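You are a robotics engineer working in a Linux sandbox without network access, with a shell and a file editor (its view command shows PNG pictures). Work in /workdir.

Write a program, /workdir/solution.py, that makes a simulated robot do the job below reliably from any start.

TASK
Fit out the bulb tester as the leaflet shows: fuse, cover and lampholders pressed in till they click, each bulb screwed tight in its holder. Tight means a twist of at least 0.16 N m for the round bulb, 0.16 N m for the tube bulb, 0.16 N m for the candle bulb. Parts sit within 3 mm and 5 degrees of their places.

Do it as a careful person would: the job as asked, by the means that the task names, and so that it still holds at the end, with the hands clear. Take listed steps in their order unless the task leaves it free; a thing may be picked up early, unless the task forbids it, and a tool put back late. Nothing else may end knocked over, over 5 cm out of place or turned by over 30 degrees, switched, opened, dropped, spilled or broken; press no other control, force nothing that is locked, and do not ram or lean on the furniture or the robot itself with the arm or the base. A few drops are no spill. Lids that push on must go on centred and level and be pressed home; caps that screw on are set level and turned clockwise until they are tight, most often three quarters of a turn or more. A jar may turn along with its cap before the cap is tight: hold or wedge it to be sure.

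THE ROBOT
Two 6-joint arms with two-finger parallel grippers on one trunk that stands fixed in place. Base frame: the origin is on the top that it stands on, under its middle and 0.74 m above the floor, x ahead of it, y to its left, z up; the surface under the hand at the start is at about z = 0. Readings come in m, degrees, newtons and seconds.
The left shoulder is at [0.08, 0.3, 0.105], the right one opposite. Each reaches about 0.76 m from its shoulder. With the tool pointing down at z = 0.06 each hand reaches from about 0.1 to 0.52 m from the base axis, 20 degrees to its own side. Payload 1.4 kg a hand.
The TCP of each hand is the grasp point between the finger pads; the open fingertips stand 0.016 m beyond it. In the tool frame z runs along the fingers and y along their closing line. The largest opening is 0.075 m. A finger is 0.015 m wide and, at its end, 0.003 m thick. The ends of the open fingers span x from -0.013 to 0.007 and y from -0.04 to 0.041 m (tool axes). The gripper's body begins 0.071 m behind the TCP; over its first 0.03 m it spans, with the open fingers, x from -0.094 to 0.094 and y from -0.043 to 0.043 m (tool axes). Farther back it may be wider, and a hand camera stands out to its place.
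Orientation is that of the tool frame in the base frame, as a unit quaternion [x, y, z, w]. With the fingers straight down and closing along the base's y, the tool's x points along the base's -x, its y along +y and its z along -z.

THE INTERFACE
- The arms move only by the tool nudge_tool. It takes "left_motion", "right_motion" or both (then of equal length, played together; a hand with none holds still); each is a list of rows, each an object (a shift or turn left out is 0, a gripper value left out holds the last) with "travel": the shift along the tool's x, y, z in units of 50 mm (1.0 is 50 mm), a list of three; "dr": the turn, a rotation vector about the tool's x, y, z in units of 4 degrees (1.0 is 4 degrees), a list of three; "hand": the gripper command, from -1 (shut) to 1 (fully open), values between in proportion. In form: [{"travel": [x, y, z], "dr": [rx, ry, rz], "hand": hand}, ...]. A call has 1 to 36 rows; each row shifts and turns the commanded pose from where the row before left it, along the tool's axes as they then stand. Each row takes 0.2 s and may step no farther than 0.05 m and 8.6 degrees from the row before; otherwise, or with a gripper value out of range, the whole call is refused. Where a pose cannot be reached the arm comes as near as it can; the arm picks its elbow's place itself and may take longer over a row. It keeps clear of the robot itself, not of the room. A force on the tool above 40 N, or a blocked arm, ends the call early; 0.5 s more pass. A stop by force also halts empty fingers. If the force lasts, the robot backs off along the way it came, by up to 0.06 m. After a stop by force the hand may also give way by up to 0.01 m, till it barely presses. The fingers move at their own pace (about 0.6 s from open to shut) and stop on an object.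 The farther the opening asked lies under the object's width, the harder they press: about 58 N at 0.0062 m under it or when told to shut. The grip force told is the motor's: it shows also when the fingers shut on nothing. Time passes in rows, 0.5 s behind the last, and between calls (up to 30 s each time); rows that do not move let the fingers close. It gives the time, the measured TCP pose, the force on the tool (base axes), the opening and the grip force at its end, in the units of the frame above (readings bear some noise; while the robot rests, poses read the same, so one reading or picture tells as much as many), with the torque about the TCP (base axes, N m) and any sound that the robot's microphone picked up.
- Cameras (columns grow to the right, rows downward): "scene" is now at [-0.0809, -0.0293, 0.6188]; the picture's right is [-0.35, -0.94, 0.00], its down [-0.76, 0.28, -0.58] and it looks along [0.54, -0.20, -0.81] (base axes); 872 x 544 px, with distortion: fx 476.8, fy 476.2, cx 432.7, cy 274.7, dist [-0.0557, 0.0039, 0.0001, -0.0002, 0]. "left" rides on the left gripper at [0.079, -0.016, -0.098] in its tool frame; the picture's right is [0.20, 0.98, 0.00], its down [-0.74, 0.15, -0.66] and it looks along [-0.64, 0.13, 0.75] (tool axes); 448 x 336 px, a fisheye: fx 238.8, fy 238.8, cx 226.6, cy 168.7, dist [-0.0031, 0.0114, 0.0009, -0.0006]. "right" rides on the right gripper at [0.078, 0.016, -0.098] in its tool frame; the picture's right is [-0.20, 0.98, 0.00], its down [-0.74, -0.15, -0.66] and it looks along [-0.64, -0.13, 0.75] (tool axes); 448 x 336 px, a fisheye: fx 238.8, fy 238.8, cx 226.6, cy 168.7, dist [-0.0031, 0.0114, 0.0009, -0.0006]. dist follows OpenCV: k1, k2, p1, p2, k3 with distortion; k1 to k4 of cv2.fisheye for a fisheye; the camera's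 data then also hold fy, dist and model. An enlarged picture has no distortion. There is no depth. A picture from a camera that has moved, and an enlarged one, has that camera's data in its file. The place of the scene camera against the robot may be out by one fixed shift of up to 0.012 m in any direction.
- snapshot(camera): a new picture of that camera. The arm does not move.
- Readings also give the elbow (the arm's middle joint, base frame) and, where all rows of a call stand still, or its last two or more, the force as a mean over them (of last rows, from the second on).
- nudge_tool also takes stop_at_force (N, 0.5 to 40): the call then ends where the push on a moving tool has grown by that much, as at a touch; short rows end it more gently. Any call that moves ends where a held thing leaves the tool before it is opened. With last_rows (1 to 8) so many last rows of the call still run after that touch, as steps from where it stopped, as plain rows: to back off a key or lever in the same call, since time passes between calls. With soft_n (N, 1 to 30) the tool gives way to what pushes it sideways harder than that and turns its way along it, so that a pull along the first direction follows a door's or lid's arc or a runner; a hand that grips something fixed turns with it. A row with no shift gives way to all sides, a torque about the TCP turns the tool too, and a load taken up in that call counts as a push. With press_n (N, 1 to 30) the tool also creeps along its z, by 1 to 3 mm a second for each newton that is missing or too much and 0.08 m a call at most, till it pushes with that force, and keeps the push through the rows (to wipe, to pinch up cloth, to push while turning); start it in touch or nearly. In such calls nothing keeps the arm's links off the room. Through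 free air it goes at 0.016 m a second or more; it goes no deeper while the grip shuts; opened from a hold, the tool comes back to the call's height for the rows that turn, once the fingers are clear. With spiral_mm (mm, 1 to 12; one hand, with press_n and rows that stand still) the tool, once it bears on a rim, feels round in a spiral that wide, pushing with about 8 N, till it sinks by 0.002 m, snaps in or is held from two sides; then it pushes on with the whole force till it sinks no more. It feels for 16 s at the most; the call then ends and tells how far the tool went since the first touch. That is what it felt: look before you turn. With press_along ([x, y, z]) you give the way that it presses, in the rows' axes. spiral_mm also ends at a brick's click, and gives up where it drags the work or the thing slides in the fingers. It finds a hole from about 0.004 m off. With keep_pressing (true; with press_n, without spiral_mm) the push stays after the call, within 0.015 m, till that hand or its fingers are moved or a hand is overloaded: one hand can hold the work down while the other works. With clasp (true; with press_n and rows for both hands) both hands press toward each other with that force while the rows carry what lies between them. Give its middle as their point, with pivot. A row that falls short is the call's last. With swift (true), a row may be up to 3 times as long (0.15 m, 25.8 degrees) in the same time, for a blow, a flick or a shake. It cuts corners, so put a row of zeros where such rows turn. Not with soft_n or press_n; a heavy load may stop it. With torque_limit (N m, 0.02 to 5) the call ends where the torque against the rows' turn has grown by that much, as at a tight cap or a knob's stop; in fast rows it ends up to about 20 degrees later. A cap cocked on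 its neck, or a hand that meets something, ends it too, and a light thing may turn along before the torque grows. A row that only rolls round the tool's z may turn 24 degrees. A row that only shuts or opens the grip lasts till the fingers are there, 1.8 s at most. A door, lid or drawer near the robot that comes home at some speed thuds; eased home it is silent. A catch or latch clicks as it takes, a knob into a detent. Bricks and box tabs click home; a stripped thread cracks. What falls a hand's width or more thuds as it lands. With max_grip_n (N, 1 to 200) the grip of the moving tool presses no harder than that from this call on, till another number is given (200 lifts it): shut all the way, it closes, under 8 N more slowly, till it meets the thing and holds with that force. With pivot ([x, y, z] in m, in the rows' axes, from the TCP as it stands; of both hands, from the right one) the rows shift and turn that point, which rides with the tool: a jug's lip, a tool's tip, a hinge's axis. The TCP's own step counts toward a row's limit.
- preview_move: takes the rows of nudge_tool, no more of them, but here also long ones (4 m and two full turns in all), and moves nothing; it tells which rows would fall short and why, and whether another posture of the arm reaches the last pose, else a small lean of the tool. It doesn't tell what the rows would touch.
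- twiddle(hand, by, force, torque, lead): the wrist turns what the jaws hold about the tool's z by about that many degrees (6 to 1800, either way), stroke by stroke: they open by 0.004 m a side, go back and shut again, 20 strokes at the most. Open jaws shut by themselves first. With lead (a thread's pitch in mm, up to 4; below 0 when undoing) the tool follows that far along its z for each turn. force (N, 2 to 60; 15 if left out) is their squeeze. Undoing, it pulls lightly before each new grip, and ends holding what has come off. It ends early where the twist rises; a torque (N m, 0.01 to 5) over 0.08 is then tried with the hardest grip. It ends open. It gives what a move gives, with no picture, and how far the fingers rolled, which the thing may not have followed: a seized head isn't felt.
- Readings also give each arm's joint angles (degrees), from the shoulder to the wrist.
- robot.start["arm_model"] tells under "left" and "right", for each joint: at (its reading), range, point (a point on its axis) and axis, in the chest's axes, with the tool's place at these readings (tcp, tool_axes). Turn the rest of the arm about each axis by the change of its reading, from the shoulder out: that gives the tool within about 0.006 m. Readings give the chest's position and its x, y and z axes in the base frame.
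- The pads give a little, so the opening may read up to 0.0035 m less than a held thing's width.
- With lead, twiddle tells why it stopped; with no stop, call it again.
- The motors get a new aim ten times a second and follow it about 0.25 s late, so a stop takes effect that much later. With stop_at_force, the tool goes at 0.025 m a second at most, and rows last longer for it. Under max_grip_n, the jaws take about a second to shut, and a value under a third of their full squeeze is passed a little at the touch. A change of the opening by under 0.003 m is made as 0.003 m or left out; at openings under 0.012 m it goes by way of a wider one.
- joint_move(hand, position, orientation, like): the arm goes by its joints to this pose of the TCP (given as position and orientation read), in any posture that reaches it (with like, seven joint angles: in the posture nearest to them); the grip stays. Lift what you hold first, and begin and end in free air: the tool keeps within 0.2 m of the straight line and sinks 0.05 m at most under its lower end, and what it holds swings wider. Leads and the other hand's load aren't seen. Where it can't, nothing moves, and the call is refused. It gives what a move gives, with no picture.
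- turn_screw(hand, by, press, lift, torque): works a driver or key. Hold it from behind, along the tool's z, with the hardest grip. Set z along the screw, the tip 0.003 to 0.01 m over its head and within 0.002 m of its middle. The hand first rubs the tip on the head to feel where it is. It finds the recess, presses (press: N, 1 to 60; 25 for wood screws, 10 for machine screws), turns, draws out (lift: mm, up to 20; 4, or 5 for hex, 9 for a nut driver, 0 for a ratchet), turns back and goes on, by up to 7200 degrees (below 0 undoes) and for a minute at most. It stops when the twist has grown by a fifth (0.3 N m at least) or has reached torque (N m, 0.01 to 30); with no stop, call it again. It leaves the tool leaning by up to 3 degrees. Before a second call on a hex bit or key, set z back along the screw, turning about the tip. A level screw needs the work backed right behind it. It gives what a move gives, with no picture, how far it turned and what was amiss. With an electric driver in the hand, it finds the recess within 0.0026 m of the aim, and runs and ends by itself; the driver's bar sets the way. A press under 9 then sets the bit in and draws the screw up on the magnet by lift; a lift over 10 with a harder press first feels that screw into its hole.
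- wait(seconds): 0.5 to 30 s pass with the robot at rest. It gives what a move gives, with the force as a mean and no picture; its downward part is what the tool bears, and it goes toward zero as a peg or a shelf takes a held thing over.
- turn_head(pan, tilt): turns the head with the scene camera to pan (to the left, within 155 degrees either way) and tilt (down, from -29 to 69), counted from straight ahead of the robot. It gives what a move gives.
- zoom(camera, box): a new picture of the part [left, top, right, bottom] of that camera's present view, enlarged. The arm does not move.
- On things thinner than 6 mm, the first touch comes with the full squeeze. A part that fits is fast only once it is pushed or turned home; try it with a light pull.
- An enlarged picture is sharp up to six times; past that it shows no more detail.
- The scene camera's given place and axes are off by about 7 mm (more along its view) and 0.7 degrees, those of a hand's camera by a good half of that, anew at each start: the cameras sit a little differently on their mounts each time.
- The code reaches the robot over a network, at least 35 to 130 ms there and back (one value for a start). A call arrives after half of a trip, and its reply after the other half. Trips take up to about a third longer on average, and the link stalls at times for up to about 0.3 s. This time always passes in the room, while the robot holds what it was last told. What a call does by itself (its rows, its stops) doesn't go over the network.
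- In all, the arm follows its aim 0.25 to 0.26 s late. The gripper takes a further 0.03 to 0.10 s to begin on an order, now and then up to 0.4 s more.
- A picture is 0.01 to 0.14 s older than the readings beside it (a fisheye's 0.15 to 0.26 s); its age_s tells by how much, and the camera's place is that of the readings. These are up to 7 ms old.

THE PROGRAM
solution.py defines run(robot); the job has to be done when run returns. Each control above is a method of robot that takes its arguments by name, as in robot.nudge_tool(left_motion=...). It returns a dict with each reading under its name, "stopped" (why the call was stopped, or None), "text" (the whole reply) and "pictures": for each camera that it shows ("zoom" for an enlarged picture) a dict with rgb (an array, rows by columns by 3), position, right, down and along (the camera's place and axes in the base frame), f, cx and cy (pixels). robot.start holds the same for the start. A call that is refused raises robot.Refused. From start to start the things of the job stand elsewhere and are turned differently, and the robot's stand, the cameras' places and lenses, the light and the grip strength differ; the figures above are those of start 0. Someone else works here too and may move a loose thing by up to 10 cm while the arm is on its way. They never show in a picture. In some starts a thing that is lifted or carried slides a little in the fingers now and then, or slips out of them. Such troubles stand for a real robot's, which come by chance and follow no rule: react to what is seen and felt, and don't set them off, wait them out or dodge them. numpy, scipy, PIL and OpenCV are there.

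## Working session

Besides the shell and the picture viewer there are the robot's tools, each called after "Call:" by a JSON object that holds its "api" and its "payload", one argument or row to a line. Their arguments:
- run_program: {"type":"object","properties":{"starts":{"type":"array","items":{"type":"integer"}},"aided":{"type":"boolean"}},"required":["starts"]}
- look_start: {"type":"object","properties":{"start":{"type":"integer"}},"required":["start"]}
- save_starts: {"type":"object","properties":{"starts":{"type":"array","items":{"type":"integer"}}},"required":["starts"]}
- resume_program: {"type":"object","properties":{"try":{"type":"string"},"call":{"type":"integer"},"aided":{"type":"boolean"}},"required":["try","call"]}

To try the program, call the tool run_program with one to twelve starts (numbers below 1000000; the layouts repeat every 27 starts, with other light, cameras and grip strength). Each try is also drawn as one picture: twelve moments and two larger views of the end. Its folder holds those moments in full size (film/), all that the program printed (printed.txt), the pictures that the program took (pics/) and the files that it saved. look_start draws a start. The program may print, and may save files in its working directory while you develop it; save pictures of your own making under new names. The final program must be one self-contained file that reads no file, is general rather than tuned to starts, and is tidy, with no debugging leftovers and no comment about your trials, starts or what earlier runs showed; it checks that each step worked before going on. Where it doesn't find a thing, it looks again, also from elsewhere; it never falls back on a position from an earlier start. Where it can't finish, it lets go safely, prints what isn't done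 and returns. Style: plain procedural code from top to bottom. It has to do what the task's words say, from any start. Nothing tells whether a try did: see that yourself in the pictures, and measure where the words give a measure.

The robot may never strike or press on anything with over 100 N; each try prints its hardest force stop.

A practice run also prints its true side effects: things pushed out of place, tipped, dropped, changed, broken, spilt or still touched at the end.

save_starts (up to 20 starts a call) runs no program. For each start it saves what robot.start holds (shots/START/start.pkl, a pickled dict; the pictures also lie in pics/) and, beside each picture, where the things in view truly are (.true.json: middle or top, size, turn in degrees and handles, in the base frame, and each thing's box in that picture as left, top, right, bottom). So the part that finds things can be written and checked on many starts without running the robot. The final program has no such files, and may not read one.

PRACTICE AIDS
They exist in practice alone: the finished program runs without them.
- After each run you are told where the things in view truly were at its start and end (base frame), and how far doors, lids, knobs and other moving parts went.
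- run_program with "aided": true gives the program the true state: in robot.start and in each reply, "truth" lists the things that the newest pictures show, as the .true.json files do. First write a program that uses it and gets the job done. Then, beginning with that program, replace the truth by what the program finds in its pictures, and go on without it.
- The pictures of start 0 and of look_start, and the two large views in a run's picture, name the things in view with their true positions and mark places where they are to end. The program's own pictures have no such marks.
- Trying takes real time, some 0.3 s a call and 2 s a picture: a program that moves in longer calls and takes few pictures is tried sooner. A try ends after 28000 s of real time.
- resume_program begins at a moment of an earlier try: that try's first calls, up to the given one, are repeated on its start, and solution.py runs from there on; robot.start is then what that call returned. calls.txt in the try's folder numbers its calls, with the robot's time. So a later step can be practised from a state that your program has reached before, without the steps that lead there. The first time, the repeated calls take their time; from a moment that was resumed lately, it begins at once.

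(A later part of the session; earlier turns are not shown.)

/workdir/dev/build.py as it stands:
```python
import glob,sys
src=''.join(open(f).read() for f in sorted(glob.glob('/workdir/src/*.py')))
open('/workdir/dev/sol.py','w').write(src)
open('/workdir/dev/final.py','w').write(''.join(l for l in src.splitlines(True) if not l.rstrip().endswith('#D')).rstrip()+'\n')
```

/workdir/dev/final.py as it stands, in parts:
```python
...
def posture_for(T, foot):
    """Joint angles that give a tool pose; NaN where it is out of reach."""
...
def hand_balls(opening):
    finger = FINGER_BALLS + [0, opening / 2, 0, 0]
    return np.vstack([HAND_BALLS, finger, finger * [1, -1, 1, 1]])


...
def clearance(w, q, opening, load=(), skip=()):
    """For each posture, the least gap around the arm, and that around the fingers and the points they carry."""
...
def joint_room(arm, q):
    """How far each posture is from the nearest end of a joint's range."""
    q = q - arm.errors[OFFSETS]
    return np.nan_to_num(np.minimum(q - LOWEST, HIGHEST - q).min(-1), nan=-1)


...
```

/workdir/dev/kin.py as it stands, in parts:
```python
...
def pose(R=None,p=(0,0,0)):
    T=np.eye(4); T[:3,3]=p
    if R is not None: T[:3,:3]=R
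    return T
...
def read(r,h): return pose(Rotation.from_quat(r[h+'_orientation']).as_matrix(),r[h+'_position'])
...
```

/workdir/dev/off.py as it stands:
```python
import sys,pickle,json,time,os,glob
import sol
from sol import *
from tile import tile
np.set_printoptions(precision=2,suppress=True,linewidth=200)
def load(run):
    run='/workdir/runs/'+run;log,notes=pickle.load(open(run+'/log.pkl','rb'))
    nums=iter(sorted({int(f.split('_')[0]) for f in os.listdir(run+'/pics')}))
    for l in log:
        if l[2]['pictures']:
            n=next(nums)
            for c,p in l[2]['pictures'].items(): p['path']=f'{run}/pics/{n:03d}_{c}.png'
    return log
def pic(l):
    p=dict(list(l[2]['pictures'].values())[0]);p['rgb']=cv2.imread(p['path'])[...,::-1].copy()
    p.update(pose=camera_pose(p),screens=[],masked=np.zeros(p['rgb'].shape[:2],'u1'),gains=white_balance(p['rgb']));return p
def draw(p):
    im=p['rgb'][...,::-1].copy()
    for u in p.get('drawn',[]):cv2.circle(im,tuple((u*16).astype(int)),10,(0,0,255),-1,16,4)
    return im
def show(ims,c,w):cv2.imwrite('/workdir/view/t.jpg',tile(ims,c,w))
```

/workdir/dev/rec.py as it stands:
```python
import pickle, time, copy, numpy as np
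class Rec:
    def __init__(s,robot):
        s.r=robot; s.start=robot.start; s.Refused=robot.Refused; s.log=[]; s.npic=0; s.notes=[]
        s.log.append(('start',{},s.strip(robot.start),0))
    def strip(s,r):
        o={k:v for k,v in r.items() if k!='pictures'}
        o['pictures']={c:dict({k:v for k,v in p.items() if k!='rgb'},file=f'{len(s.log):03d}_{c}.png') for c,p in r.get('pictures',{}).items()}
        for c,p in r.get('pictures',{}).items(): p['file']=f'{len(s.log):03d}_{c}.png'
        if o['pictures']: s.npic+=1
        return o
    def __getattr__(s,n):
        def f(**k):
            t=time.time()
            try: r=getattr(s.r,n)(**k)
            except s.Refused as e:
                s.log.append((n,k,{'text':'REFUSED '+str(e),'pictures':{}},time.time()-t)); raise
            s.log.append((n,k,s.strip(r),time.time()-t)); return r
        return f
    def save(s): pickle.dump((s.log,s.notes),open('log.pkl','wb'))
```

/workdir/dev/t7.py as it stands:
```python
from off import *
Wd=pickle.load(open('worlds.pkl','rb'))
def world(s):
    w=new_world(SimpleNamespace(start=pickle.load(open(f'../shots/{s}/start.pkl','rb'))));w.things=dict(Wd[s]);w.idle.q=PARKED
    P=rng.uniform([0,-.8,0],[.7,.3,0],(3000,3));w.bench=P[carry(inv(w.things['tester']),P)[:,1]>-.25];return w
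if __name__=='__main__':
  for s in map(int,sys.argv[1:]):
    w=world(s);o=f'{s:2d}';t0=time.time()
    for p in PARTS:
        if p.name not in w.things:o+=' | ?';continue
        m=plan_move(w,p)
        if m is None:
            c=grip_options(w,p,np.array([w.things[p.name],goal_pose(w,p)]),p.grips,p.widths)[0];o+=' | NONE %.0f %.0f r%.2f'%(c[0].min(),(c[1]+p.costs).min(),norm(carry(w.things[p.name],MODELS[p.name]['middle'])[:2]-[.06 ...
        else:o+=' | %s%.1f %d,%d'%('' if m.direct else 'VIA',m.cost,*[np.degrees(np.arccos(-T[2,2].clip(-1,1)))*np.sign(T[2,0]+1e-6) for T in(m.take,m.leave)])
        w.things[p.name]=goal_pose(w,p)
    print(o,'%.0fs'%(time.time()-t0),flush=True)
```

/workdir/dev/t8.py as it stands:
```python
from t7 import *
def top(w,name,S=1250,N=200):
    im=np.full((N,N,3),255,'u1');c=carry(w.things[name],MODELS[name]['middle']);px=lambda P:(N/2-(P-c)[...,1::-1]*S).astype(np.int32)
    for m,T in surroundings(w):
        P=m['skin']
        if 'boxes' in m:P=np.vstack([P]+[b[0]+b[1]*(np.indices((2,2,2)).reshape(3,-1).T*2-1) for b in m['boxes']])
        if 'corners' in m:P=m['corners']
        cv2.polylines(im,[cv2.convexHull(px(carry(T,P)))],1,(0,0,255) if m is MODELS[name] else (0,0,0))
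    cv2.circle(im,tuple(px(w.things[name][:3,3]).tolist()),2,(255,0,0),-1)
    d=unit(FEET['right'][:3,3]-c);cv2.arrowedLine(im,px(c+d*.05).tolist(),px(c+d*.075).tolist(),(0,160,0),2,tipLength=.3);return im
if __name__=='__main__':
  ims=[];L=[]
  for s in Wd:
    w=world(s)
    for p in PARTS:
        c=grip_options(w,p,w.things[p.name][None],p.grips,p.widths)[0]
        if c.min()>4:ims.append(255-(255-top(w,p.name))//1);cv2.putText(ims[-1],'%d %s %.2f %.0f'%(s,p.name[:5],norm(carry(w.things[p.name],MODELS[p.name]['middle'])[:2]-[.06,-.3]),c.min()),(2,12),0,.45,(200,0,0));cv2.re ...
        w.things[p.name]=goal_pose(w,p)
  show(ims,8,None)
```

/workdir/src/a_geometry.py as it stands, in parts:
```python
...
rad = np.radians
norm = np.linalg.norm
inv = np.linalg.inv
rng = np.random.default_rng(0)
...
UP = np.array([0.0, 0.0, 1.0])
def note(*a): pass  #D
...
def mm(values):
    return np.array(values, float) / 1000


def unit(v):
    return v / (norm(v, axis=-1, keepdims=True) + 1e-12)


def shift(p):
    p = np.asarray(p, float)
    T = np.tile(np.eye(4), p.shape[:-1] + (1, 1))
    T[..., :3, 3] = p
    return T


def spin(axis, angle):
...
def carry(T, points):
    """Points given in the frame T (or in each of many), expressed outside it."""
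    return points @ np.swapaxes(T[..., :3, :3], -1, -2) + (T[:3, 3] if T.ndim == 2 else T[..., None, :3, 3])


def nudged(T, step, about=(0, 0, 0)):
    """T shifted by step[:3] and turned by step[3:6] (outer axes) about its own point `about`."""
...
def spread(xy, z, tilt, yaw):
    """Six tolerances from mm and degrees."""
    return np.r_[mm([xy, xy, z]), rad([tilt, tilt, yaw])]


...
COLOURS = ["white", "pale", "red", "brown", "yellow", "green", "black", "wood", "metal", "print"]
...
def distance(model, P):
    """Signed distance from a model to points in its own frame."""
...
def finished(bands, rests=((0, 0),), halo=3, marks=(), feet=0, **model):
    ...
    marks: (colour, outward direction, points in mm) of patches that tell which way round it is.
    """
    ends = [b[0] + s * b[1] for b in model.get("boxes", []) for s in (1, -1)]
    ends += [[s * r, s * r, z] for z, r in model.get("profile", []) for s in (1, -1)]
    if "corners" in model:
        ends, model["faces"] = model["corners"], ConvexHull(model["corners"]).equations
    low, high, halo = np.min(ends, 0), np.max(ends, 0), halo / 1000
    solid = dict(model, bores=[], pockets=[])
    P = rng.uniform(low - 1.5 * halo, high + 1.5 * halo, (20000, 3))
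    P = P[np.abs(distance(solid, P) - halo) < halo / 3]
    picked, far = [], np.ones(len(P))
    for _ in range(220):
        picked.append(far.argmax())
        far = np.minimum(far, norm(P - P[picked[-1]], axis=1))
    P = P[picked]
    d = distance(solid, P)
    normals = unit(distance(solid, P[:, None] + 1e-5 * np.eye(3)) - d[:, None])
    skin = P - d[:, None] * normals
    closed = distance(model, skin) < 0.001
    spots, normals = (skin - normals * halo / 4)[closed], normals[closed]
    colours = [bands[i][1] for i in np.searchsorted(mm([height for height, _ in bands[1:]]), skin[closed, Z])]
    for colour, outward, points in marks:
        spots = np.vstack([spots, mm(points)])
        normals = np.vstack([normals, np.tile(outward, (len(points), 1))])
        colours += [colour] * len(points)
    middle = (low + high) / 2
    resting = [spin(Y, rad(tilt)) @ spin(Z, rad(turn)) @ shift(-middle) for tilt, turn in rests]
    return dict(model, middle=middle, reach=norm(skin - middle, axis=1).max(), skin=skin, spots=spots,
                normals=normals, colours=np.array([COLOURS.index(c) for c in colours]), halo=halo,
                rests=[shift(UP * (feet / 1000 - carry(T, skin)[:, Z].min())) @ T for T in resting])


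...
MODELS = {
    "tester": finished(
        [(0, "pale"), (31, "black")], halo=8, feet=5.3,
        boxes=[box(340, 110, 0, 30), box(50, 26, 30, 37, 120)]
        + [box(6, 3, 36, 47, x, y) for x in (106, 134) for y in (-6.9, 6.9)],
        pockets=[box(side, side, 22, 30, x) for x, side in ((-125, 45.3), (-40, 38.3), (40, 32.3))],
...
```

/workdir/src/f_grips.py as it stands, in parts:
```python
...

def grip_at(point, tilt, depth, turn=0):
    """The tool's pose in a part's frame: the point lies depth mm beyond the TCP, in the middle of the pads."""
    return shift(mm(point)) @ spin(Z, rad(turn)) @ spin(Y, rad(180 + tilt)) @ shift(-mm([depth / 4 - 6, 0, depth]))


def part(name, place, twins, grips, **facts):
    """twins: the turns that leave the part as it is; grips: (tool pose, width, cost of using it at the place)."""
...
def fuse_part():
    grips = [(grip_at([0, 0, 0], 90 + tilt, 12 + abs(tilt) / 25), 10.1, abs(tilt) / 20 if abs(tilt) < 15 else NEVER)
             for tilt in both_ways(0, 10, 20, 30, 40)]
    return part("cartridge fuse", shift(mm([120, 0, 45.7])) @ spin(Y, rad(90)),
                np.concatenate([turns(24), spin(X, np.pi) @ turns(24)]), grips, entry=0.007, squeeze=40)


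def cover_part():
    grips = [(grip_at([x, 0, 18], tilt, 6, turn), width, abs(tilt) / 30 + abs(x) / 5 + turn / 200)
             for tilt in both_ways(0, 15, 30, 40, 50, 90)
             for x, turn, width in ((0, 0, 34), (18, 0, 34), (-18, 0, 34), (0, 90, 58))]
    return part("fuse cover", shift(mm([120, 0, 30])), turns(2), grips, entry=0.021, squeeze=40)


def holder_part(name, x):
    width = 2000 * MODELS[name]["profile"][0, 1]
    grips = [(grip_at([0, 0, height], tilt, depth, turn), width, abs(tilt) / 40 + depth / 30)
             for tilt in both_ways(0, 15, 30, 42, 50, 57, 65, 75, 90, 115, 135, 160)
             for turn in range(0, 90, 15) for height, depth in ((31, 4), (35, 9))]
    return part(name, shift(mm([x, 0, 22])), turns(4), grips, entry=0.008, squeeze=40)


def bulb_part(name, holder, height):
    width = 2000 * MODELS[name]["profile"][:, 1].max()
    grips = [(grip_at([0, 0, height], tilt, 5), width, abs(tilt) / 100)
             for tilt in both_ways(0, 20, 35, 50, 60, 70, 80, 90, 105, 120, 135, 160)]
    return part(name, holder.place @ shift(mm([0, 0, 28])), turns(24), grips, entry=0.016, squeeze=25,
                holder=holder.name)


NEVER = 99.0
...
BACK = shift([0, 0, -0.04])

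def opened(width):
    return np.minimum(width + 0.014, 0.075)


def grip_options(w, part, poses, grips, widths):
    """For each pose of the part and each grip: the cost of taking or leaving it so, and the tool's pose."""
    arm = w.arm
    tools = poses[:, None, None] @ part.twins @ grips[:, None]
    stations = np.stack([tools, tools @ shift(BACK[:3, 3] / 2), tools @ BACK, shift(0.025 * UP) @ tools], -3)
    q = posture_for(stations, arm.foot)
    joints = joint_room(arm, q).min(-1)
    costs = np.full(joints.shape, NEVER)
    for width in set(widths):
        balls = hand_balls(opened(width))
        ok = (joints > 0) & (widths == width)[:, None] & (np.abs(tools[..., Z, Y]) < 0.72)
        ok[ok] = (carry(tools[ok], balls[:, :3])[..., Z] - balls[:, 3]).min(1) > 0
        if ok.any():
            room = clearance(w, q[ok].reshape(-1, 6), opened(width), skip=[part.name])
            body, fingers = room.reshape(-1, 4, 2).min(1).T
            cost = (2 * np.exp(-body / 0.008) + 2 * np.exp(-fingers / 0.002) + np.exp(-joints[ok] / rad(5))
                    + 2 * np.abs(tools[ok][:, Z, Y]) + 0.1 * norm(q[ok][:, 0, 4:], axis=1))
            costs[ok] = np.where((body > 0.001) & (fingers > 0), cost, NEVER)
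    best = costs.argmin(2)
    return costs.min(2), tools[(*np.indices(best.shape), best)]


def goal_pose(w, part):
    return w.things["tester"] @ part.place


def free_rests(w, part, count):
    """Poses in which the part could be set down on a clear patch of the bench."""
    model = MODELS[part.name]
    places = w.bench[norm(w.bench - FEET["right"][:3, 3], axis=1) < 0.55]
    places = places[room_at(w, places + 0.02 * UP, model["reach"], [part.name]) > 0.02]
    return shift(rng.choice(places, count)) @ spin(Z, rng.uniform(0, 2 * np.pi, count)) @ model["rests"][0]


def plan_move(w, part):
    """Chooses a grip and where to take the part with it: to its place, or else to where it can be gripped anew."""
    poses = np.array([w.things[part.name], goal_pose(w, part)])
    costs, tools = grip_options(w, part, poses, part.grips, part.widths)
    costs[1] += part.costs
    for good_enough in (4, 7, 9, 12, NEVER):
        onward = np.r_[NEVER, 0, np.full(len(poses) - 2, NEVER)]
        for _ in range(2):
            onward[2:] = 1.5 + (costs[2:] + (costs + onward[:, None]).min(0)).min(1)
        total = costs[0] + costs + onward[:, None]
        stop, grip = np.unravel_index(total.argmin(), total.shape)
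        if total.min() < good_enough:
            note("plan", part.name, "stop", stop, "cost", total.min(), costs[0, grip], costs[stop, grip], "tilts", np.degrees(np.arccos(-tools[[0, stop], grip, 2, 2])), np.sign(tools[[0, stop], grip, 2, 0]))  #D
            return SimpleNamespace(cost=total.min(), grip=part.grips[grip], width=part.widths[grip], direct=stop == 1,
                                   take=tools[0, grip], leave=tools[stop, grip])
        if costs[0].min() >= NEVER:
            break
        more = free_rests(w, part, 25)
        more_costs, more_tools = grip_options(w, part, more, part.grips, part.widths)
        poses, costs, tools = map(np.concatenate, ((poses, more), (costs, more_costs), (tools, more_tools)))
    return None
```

View /workdir/view/t.jpg

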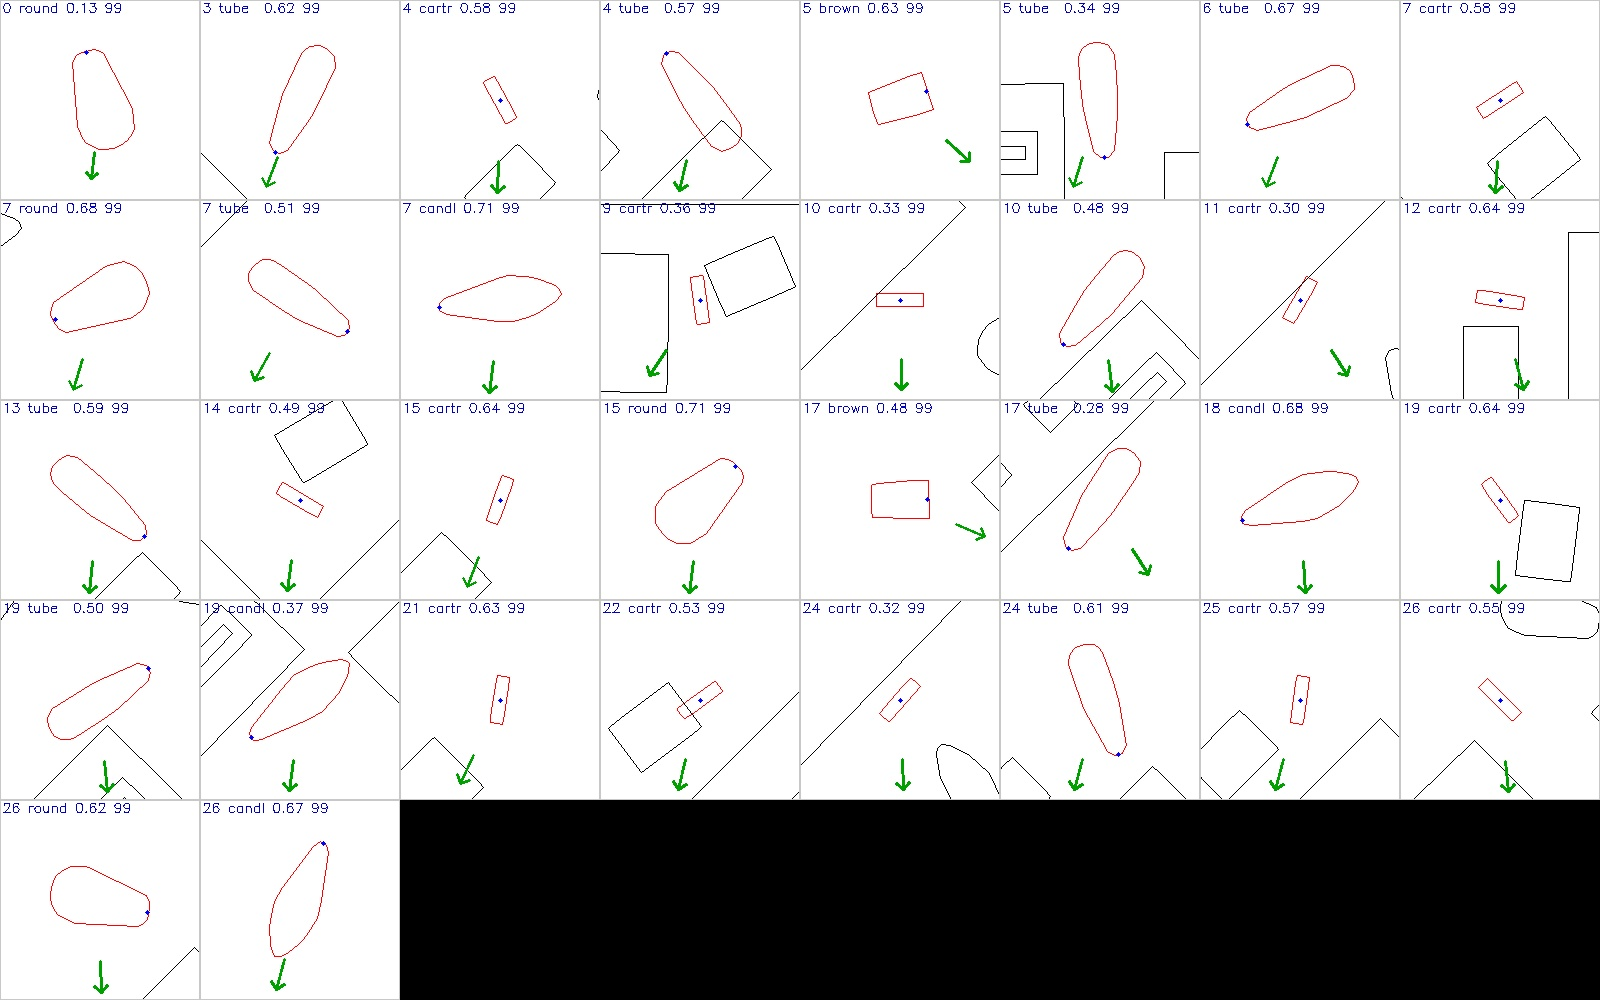

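```bash
cd /workdir; python3 - <<'E'
s=open('src/f_grips.py').read()
s=s.replace('''def grip_at(point, tilt, depth, turn=0):
    """The tool's pose in a part's frame: the point lies depth mm beyond the TCP, in the middle of the pads."""
    return shift(mm(point)) @ spin(Z, rad(turn)) @ spin(Y, rad(180 + tilt)) @ shift(-mm([depth / 4 - 6, 0, depth]))
''','''def grip_at(point, tilt, inset, turn=0):
    """The tool's pose in a part's frame that has the point between the pads, inset mm from their ends."""
    on_pad = mm([min(6 - inset, -2.5), 0, 16 - inset])
    return shift(mm(point)) @ spin(Z, rad(turn)) @ spin(Y, rad(180 + tilt)) @ shift(-on_pad)
''')
s=s.replace('''90 + tilt, 12 + abs(tilt) / 25), 10.1, abs(tilt) / 20 if abs(tilt) < 15 else NEVER)
             for tilt in both_ways(0, 10, 20, 30, 40)]''','''90 + tilt, 4 - abs(tilt) / 10), 10.1, abs(tilt) / 5) for tilt in both_ways(0, 6)]''')
s=s.replace('tilt, 6, turn), width, abs(tilt) / 30','tilt, 11, turn), width, abs(tilt) / 30')
s=s.replace('''tilt, depth, turn), width, abs(tilt) / 40 + depth / 30)
             for tilt in both_ways(0, 15, 30, 42, 50, 57, 65, 75, 90, 115, 135, 160)
             for turn in range(0, 90, 15) for height, depth in ((31, 4), (35, 9))]''','''tilt, inset, turn), width, abs(tilt) / 60 + 2 / inset)
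             for tilt in both_ways(0, 15, 30, 40, 46, 52, 58, 65, 75, 90, 115, 135, 160)
             for turn in range(0, 90, 15) for height, inset in ((30, 12), (34, 8))]''')
s=s.replace('''tilt, 5), width, abs(tilt) / 100)
             for tilt in both_ways(0, 20, 35, 50, 60, 70, 80, 90, 105, 120, 135, 160)]''','''tilt, inset), width, abs(tilt) / 100 + 4 / inset)
             for tilt in both_ways(0, 20, 35, 50, 60, 70, 80, 90, 105, 120, 135, 160) for inset in (8, 11)]''')
s=s.replace('''def grip_options(w, part, poses, grips, widths):''','''def grip_options(w, part, poses, grips, openings):''')
a=s.index('def opened(');b=s.index('def goal_pose')
s=s[:a]+'''def access_cost(w, part, tools, opening):
    """How tight it is for the open hand to come to each of these poses, and to leave it upward."""
    stations = np.stack([tools, tools @ shift(BACK[:3, 3] / 2), tools @ BACK, shift(0.025 * UP) @ tools], -3)
    q = posture_for(stations, w.arm.foot)
    joints, balls = joint_room(w.arm, q).min(-1), hand_balls(opening)
    ok = joints > 0
    ok[ok] = (carry(tools[ok], balls[:, :3])[..., Z] - balls[:, 3]).min(1) > -0.006
    costs = np.full(ok.shape, 2 * NEVER)
    if ok.any():
        body, fingers = clearance(w, q[ok].reshape(-1, 6), opening, skip=[part.name]).reshape(-1, 4, 2).min(1).T
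        costs[ok] = np.minimum(2 * np.exp(-body / 0.008) + 2 * np.exp(-fingers / 0.002) + np.exp(-joints[ok] / rad(5))
                               + 2 * np.abs(tools[ok][:, Z, Y]) + 0.1 * norm(q[ok][:, 0, 4:], axis=1), NEVER - 1)
        costs[ok] += NEVER * ((body < 0.001) | (fingers < 0))
    return costs


def grip_options(w, part, poses, grips, openings):
    """For each pose of the part and each grip: the cost of taking or leaving it so, and the tool's pose."""
    tools = poses[:, None, None] @ part.twins @ grips[:, None]
    costs = np.zeros(tools.shape[:3])
    for opening in set(openings):
        costs[:, openings == opening] = access_cost(w, part, tools[:, openings == opening], opening)
    best = costs.argmin(2)
    return costs.min(2), tools[(*np.indices(best.shape), best)]


def pinch(model, grips):
    """Centres each grip on what lies between its pads. Gives the grips, their widths and how unsure they are."""
    x, y, z = np.moveaxis(carry(inv(grips).astype(np.float32), model["cloud"]), -1, 0)
    inset = np.minimum(np.minimum(0.006 - x, 0.016 - z), (x + 0.02 - 0.82 * z) / 1.3)
    outer, inner, touch = [], [], []
    for out in (y, -y):
        outer.append(np.where(inset > -0.002, out, -0.05).max(1))
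        inner.append(np.where(inset > 0.004, out, -0.1).max(1))
        at = (inset > -0.002) & (out > outer[-1][:, None] - 0.0004)
        touch.append(np.array([(x * at).sum(1), (z * at).sum(1)]) / (at.sum(1) + 1e-6))
    widths = np.maximum(outer[0] + outer[1], 0.005)
    slope, skew = np.subtract(outer, inner).max(0) / 0.006, norm(touch[0] - touch[1], axis=0) / widths
    lever = norm(carry(inv(grips), model["middle"][None])[:, 0, ::2] - touch[0].T, axis=1)
    unsure = 10 * slope + 8 * skew + 30 * lever + NEVER * ((widths > 0.068) | (z.min(1) < -0.05))
    return grips @ shift(np.outer(outer[0] - outer[1], [0, 0.5, 0])), widths, unsure


def awkward_grip(w, part):
    """Searches for any grip that can take a part which lies far off or close to something: (grip, width, opening)."""
    model, T, count = MODELS[part.name], w.things[part.name], 20000
    core = carry(T, model["middle"] + rng.choice(model["skin"] - model["middle"], count) * [0.3, 0.3, 0.8])
    tools = (shift(core) @ spin(Z, rng.uniform(-np.pi, np.pi, count)) @ spin(Y, np.pi - rng.uniform(0, 1.2, count))
             @ spin(Z, rng.uniform(-np.pi, np.pi, count)) @ shift(mm([1, 0, -11])))
    tools = tools[joint_room(w.arm, posture_for(tools, w.arm.foot)) > rad(1)][:1000]
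    if not len(tools):
        return None
    for size in np.geomspace(1, 0.15, 12):
        grips, widths, costs = pinch(model, inv(T) @ tools)
        tools, openings = T @ grips, np.round(widths / 0.002 + 2.5) * 0.002
        for opening in set(openings):
            costs[openings == opening] += access_cost(w, part, tools[openings == opening], opening) % (NEVER - 2)
        costs[joint_room(w.arm, posture_for(tools, w.arm.foot)) < 0] = NEVER
        order = np.argsort(costs)[:25]
        steps = rng.normal(size=(200, 6)) * spread(2, 2, 7, 7) * size
        tools = np.concatenate([tools[order], nudged(tools[rng.choice(order, 200)], steps, mm([0, 0, 11]))])
    best = order[0]
    note("awkward", part.name, costs[best], pinch(model, grips[[best]])[2], widths[best] * 1000, "at", carry(grips[best], mm([0, 0, 11])) * 1000, "y up", tools[0][2, 1])  #D
    return grips[best], widths[best], openings[best]


'''+s[b:]
s=s.replace("opening) % (NEVER - 2)\n        costs[joint_room(w.arm, posture_for(tools, w.arm.foot)) < 0] = NEVER","opening, 2)")
s=s.replace('def access_cost(w, part, tools, opening):','def access_cost(w, part, tools, opening, touching=NEVER):').replace('costs[ok] += NEVER * (','costs[ok] += touching * (').replace('2 * NEVER','NEVER').replace(', NEVER - 1)',', NEVER)')
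s=s.replace('''    return shift(rng.choice(places, count)) @ spin(Z, rng.uniform(0, 2 * np.pi, count)) @ model["rests"][0]''','''    rests = rng.choice(model["rests"][:part.steady], count)
    return shift(rng.choice(places, count)) @ spin(Z, rng.uniform(0, 2 * np.pi, count)) @ rests''')
s=s.replace('entry=0.007, squeeze=40','steady=1, entry=0.007, squeeze=40').replace('entry=0.021','steady=3, entry=0.021').replace('entry=0.008','steady=2, entry=0.008').replace('entry=0.016','steady=1, entry=0.016')
s=s.replace('''    costs, tools = grip_options(w, part, poses, part.grips, part.widths)
    costs[1] += part.costs
''','''    grips, widths, openings = part.grips, part.widths, part.widths + 0.012
    if grip_options(w, part, poses[:1], grips, openings)[0].min() > 3.5:
        extra = awkward_grip(w, part)
        if extra:
            grips, widths, openings = (np.concatenate([old, [new]]) for old, new in zip((grips, widths, openings), extra))
    costs, tools = grip_options(w, part, poses, grips, openings)
    costs[1] += np.r_[part.costs, NEVER][:len(grips)]
''').replace('grip=part.grips[grip], width=part.widths[grip], direct=stop == 1,\n                                   take','grip=grips[grip], width=widths[grip], opening=openings[grip],\n                                   direct=stop == 1, take').replace('more, part.grips, part.widths)','more, grips, openings)')
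open('src/f_grips.py','w').write(s)
s=open('src/a_geometry.py').read()
a=s.index('    P = rng.uniform(low - 1.5');b=s.index('    closed = ')
s=s[:a]+'''    P = rng.uniform(low - 1.5 * halo, high + 1.5 * halo, (30000, 3))
    P = P[np.abs(distance(solid, P) - halo) < halo / 3]
    picked, far = [], np.ones(len(P))
    for _ in range(1200):
        picked.append(far.argmax())
        far = np.minimum(far, norm(P - P[picked[-1]], axis=1))
    P = P[picked]
    d = distance(solid, P)
    normals = unit(distance(solid, P[:, None] + 1e-5 * np.eye(3)) - d[:, None])
    cloud = P - d[:, None] * normals
    skin, normals = cloud[:220], normals[:220]
'''+s[b:]
s=s.replace('''skin=skin, spots=spots,
                normals=normals, colours=np.array([COLOURS.index(c) for c in colours]), halo=halo,''','''halo=halo,
                cloud=cloud.astype(np.float32), skin=skin, spots=spots, normals=normals,
                colours=np.array([COLOURS.index(c) for c in colours]),''')
open('src/a_geometry.py','w').write(s)
E
cd dev; python3 build.py; export OMP_NUM_THREADS=1; sed -i 's/p.grips,p.widths)/p.grips,p.widths+.012)/' t7.py t8.py; sed -i "s/^if __name__=='__main__':/AW=[]\nsol.note=lambda *a:AW.append('[aw %.1f u%.1f w%.0f h%.0f y%.1f]'%(a[2],a[3][0],a[4],a[6][2],a[8])) if a[0]=='awkward' else 0\nif __name__=='__main__':/; s/^        w.things\[p.name\]=goal_pose(w,p)/&;o+=''.join(AW);AW.clear()/" t7.py; python3 t7.py 0 1 2 3 4 5 6 7 8 9 10 11 12 & python3 t7.py 13 14 15 17 18 19 20 21 22 23 24 25 26 > /tmp/o; wait; cat /tmp/o
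```

```text
 0 | 1.7 0,0 | 0.5 0,0 | 0.4 0,0 | 0.9 -29,-29 | VIA7.3 -21,-21 | VIA3.5 11,11[aw 1.2 u0.7 w46 h68 y0.1] | 1.8 -39,49 | VIA4.0 10,-7 6s
 1 | 2.0 0,0 | 0.6 0,0 | 0.3 0,0 | 0.5 0,0 | VIA4.7 -18,-18 | 1.7 -1,-80 | 0.6 -20,-20 | 1.3 22,-60 2s
 2 | 1.7 0,0 | 0.5 0,0 | 0.5 -15,-15 | 0.5 0,0 | VIA3.9 -47,46 | 1.1 29,-50 | 2.0 9,-80 | 2.6 14,-80 2s
 3 | 2.5 0,0 | 0.7 0,0 | 0.4 0,0 | 0.5 -15,-15 | VIA4.4 3,3 | 1.2 -29,49 | VIA4.1 -37,-37[aw 0.9 u0.3 w29 h44 y0.0] | 1.3 -32,49 4s
 4 | VIA4.9 27,-2[aw 1.2 u0.2 w38 h-0 y-0.0] | 2.3 -29,-29 | 0.4 0,0 | 0.4 0,0 | 4.6 35,-58 | 1.2 -29,49 | VIA3.5 -40,-39[aw 0.5 u0.3 w29 h46 y0.0] | 1.3 22,-60 4s
 5 | 1.7 0,0 | 2.7 -40,-40 | 0.3 0,0 | 0.6 -15,-15 | VIA5.1 -41,-41[aw 0.5 u0.2 w52 h23 y-0.0] | 1.3 -29,49 | 4.9 -15,-90 | 1.5 -32,49 5s
 6 | 2.1 0,0 | 0.6 0,0 | 0.3 0,0 | 0.3 0,0 | VIA6.0 3,3 | 1.7 -1,-80 | VIA5.2 -50,-47[aw 1.8 u0.4 w29 h48 y0.3] | 3.0 -19,70 3s
 7 | VIA5.0 -32,-17[aw 0.6 u0.1 w38 h-0 y0.0] | 1.0 -15,-15 | 0.4 0,0 | 0.4 0,0 | VIA4.6 3,3 | VIA4.4 -55,-44[aw 2.0 u0.6 w46 h62 y0.4] | 4.1 17,-80 | VIA4.9 -60,-39[aw 4.0 u2.1 w37 h63 y0.6] 6s
 8 | 2.2 0,0 | 0.7 0,0 | 0.4 0,0 | 0.4 0,0 | VIA5.0 -21,-21 | 2.3 -17,70 | VIA3.6 -14,-15 | 2.9 -12,70 4s
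 9 | VIA3.9 -1,-1[aw 0.7 u0.2 w38 h-0 y-0.0] | 1.5 0,0 | 0.3 0,0 | 0.3 0,0 | VIA8.9 15,15 | 1.2 -29,49 | VIA3.9 15,15 | 1.3 22,-60 5s
10 | VIA5.4 0,0[aw 1.9 u0.8 w10 h12 y-0.0] | 0.6 0,0 | 0.3 0,0 | 0.6 -15,-15 | 5.1 32,-65 | 1.3 -18,59 | VIA3.7 -17,-17[aw 1.4 u1.0 w29 h85 y0.0] | 1.5 12,-70 5s
11 | VIA7.1 8,7[aw 3.0 u1.0 w10 h-18 y-0.1] | 0.8 0,0 | 0.4 0,0 | 0.4 0,0 | VIA4.2 -47,46 | 1.2 8,-70 | VIA3.4 15,15 | 1.9 -32,49 4s
12 | VIA9.5 -42,-12[aw 5.0 u1.3 w38 h0 y0.1] | 1.7 14,14 | 0.3 0,0 | 0.3 0,0 | VIA4.8 3,3 | 2.1 -8,70 | 1.9 9,-80 | 1.9 -22,59 4s
13 | 2.1 0,0 | 0.7 0,0 | 0.3 0,0 | 0.3 0,0 | VIA5.0 3,3 | 1.3 29,-50 | VIA4.8 -32,-31[aw 1.5 u0.6 w29 h40 y-0.2] | 1.3 21,-60 4s
14 | VIA4.1 -11,-11[aw 0.4 u0.1 w38 h0 y0.0] | 0.6 0,0 | 0.3 0,0 | 0.4 0,0 | 2.4 35,-58 | 1.3 -29,49 | 1.6 19,-70 | 4.0 -16,-90 2s
15 | VIA6.9 -36,-36[aw 3.0 u1.3 w10 h18 y0.0] | 1.0 -15,-15 | 0.3 0,0 | 0.4 0,0 | VIA9.2 15,15 | VIA4.0 -53,-40[aw 1.9 u0.8 w46 h63 y0.4] | 2.9 0,-90 | 1.2 22,-60 7s
17 | 2.9 -5,-5 | 0.5 0,0 | 0.4 0,0 | 0.4 0,0 | VIA6.3 -26,-26[aw 0.5 u0.2 w52 h23 y-0.0] | 1.3 -29,49 | VIA4.0 -21,-19[aw 0.8 u0.1 w29 h43 y0.2] | VIA4.0 22,22 6s
18 | VIA5.4 0,0[aw 1.8 u0.9 w10 h18 y0.0] | 1.1 -15,-15 | 0.4 0,0 | 0.4 0,0 | VIA6.9 -21,-21 | 1.1 28,-50 | 1.9 9,-80 | VIA4.4 -54,-42[aw 2.3 u0.8 w37 h60 y0.5] 5s
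19 | VIA7.3 -42,-41[aw 3.5 u1.1 w10 h5 y-0.2] | 2.2 -15,-15 | 0.3 0,0 | 1.1 -40,-40 | 3.2 35,-58 | 0.6 -20,-20 | VIA4.3 -11,-3[aw 1.5 u0.6 w29 h40 y0.2] | VIA4.0 -16,-5[aw 1.4 u0.3 w37 h56 y0.3] 6s
20 | 3.1 -5,-5 | 0.6 0,0 | 0.4 0,0 | 0.4 0,0 | VIA6.3 -18,-18 | VIA3.7 -29,-26 | 1.8 9,-80 | 1.2 22,-60 3s
21 | VIA5.8 -38,-38[aw 2.0 u0.8 w10 h-18 y0.0] | 0.6 0,0 | 0.5 -15,-15 | 0.3 0,0 | VIA4.6 3,3 | 2.5 -23,59 | 1.8 -39,49 | 2.3 -12,70 3s
22 | VIA6.0 -26,-26[aw 1.8 u0.4 w10 h1 y0.0] | 1.0 0,0 | 0.4 0,0 | 0.3 0,0 | VIA5.8 3,3 | 1.3 8,-70 | 2.0 9,-80 | 1.7 -47,35 3s
23 | 2.3 0,0 | 1.2 -15,-15 | 0.3 0,0 | 0.3 0,0 | VIA7.2 -21,-21 | VIA3.1 -41,-41 | 0.7 -20,-20 | 1.3 12,-70 5s
24 | VIA4.1 -29,-14[aw 0.5 u0.2 w38 h0 y-0.0] | VIA3.2 14,14 | 0.4 0,0 | 0.3 0,0 | VIA4.0 -47,46 | 3.4 -14,-80 | VIA3.7 -35,-36[aw 1.5 u1.2 w16 h8 y-0.0] | 1.5 12,-70 5s
25 | VIA5.4 -24,-24[aw 1.9 u1.0 w10 h18 y0.0] | 0.7 0,0 | 0.3 0,0 | 0.6 -15,-15 | VIA7.0 3,3 | 2.5 -14,-80 | 1.8 -39,49 | 3.2 -7,-90 4s
26 | VIA5.0 -30,0[aw 0.6 u0.1 w38 h-0 y-0.0] | 1.0 -15,-15 | 0.3 0,0 | 0.4 0,0 | 2.8 35,-58 | VIA3.8 -39,-31[aw 1.6 u0.7 w46 h61 y-0.3] | VIA4.1 -30,-30 | 4.1 -48,35 5s
```

```bash
cd /workdir && wc -l src/*.py dev/*.py && cat solution.py && cat dev/run.py dev/build.py
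```

```text
   283 src/a_geometry.py
   253 src/b_vision.py
   132 src/c_arm.py
   176 src/d_motion.py
   222 src/e_looking.py
   169 src/f_grips.py
     4 dev/build.py
    31 dev/exp.py
    28 dev/f1.py
    24 dev/f2.py
  1218 dev/final.py
     9 dev/g1.py
    16 dev/g10.py
    21 dev/g2.py
    17 dev/g3.py
    33 dev/g4.py
    18 dev/g5.py
    29 dev/g6.py
    16 dev/g7.py
    11 dev/g8.py
     7 dev/g9.py
    39 dev/kin.py
    21 dev/off.py
    19 dev/p1.py
    20 dev/rec.py
    39 dev/run.py
    15 dev/sheet.py
  1235 dev/sol.py
    26 dev/t1.py
     8 dev/t2.py
    18 dev/t3.py
    35 dev/t4.py
    31 dev/t5.py
    25 dev/t6.py
    18 dev/t7.py
    19 dev/t8.py
    14 dev/tile.py
   117 dev/vis.py
  4416 total
import sys; sys.path.insert(0,'/workdir/dev')
from run import *
from sol import *
import sol
def main(robot):
    w=new_world(robot)
    first_look(w);survey(w);compare(w)
    gauge_arm(w);save(w,'a');D=[]
    for name in SEARCH_ORDER:
        if name not in w.things or 'block' in name: continue
        T=w.things[name];O=viewpoints(w,[carry(T,MODELS[name]['middle'])],.19,.22)
        if not len(O): continue
        E=(tool_pose(O,w.arm.foot)@w.arm.told_mount)[:,:3,3];ch=[E[:,2].argmax()]
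        for _ in range(3): ch.append((cdist(E,E[ch]).min(1)-.02*cdist(O,O[ch[-1:]])[:,0]).argmax())
        for i in ch:
            go(w,O[i],rest=4);p=look(w,'hand',around(name,T,.012));p['screens']=[];D.append((name,T,p))
    pickle.dump(D,open('views.pkl','wb'))
run=wrap(main)
import sys,os,time,pickle,traceback
os.environ['OMP_NUM_THREADS']='1'
import numpy as np, cv2
import sol
from rec import Rec
np.set_printoptions(precision=2,suppress=True,linewidth=220)
def wrap(main):
    def run(robot):
        R=Rec(robot);f=open('notes.txt','w');t0=time.time();R.t=0
        def note(*a):
            ts=[l[2]['time_s'] for l in R.log[-30:] if 'time_s' in l[2]]
            print(f'[{len(R.log)-1} {ts[-1] if ts else 0:.0f}s r{time.time()-t0:.0f}]',*[f'{x:.3g}' if isinstance(x,(float,np.floating)) else x for x in a],file=f,flush=True)
        os.makedirs('fit',exist_ok=True);cnt=[0]
        def shown(p,label):
            im=p['rgb'][...,::-1].copy()
            cv2.drawContours(im,cv2.findContours(p['masked'],1,1)[0],-1,(255,0,255))
            for u in p.get('drawn',[]):cv2.circle(im,tuple((u*16).astype(int)),10,(0,0,255),-1,16,4)
            cv2.putText(im,label,(4,im.shape[0]-8),0,0.5,(0,255,255),1);cnt[0]+=1
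            cv2.imwrite(f'fit/{len(R.log)-1:03d}_{cnt[0]:03d}_{label.split()[0]}.jpg',im,[1,88])
        sol.note=note;sol.shown=shown
        try: main(R)
        except Exception: note(traceback.format_exc());print(traceback.format_exc()[-700:])
        finally: R.save()
    return run
def save(w,name):
    d={k:v for k,v in vars(w).items() if k not in('robot','fixtures')}
    d['views']={c:{k:v for k,v in p.items() if k not in('maps','screens')} for c,p in d['views'].items()}
    pickle.dump(d,open(f'state_{name}.pkl','wb'));sol.note('SAVED',name)
def restore(robot,path):
    w=sol.SimpleNamespace(**pickle.load(open('/workdir/runs/'+path,'rb')),robot=robot,fixtures=sol.fixtures())
    sol.take_readings(w,robot.wait(seconds=0.5));return w
def truth(robot):
    t={}
    for l in robot.log:
        for x in l[2].get('truth') or []: t[x['name']]=x
    return t
def compare(w):
    t=truth(w.robot);S=sol.FEET['right']@sol.inv(w.arm.foot)
    sol.note('vs truth',*[f"{n[:3]}{n.split()[-1][:2]} "+(str(((sol.carry(w.things[n],sol.MODELS[n]['middle'])-t[n]['centre'])*1000).round().astype(int)) if n in w.things else 'MISSING') for n in t])
import glob,sys
src=''.join(open(f).read() for f in sorted(glob.glob('/workdir/src/*.py')))
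open('/workdir/dev/sol.py','w').write(src)
open('/workdir/dev/final.py','w').write(''.join(l for l in src.splitlines(True) if not l.rstrip().endswith('#D')).rstrip()+'\n')
```

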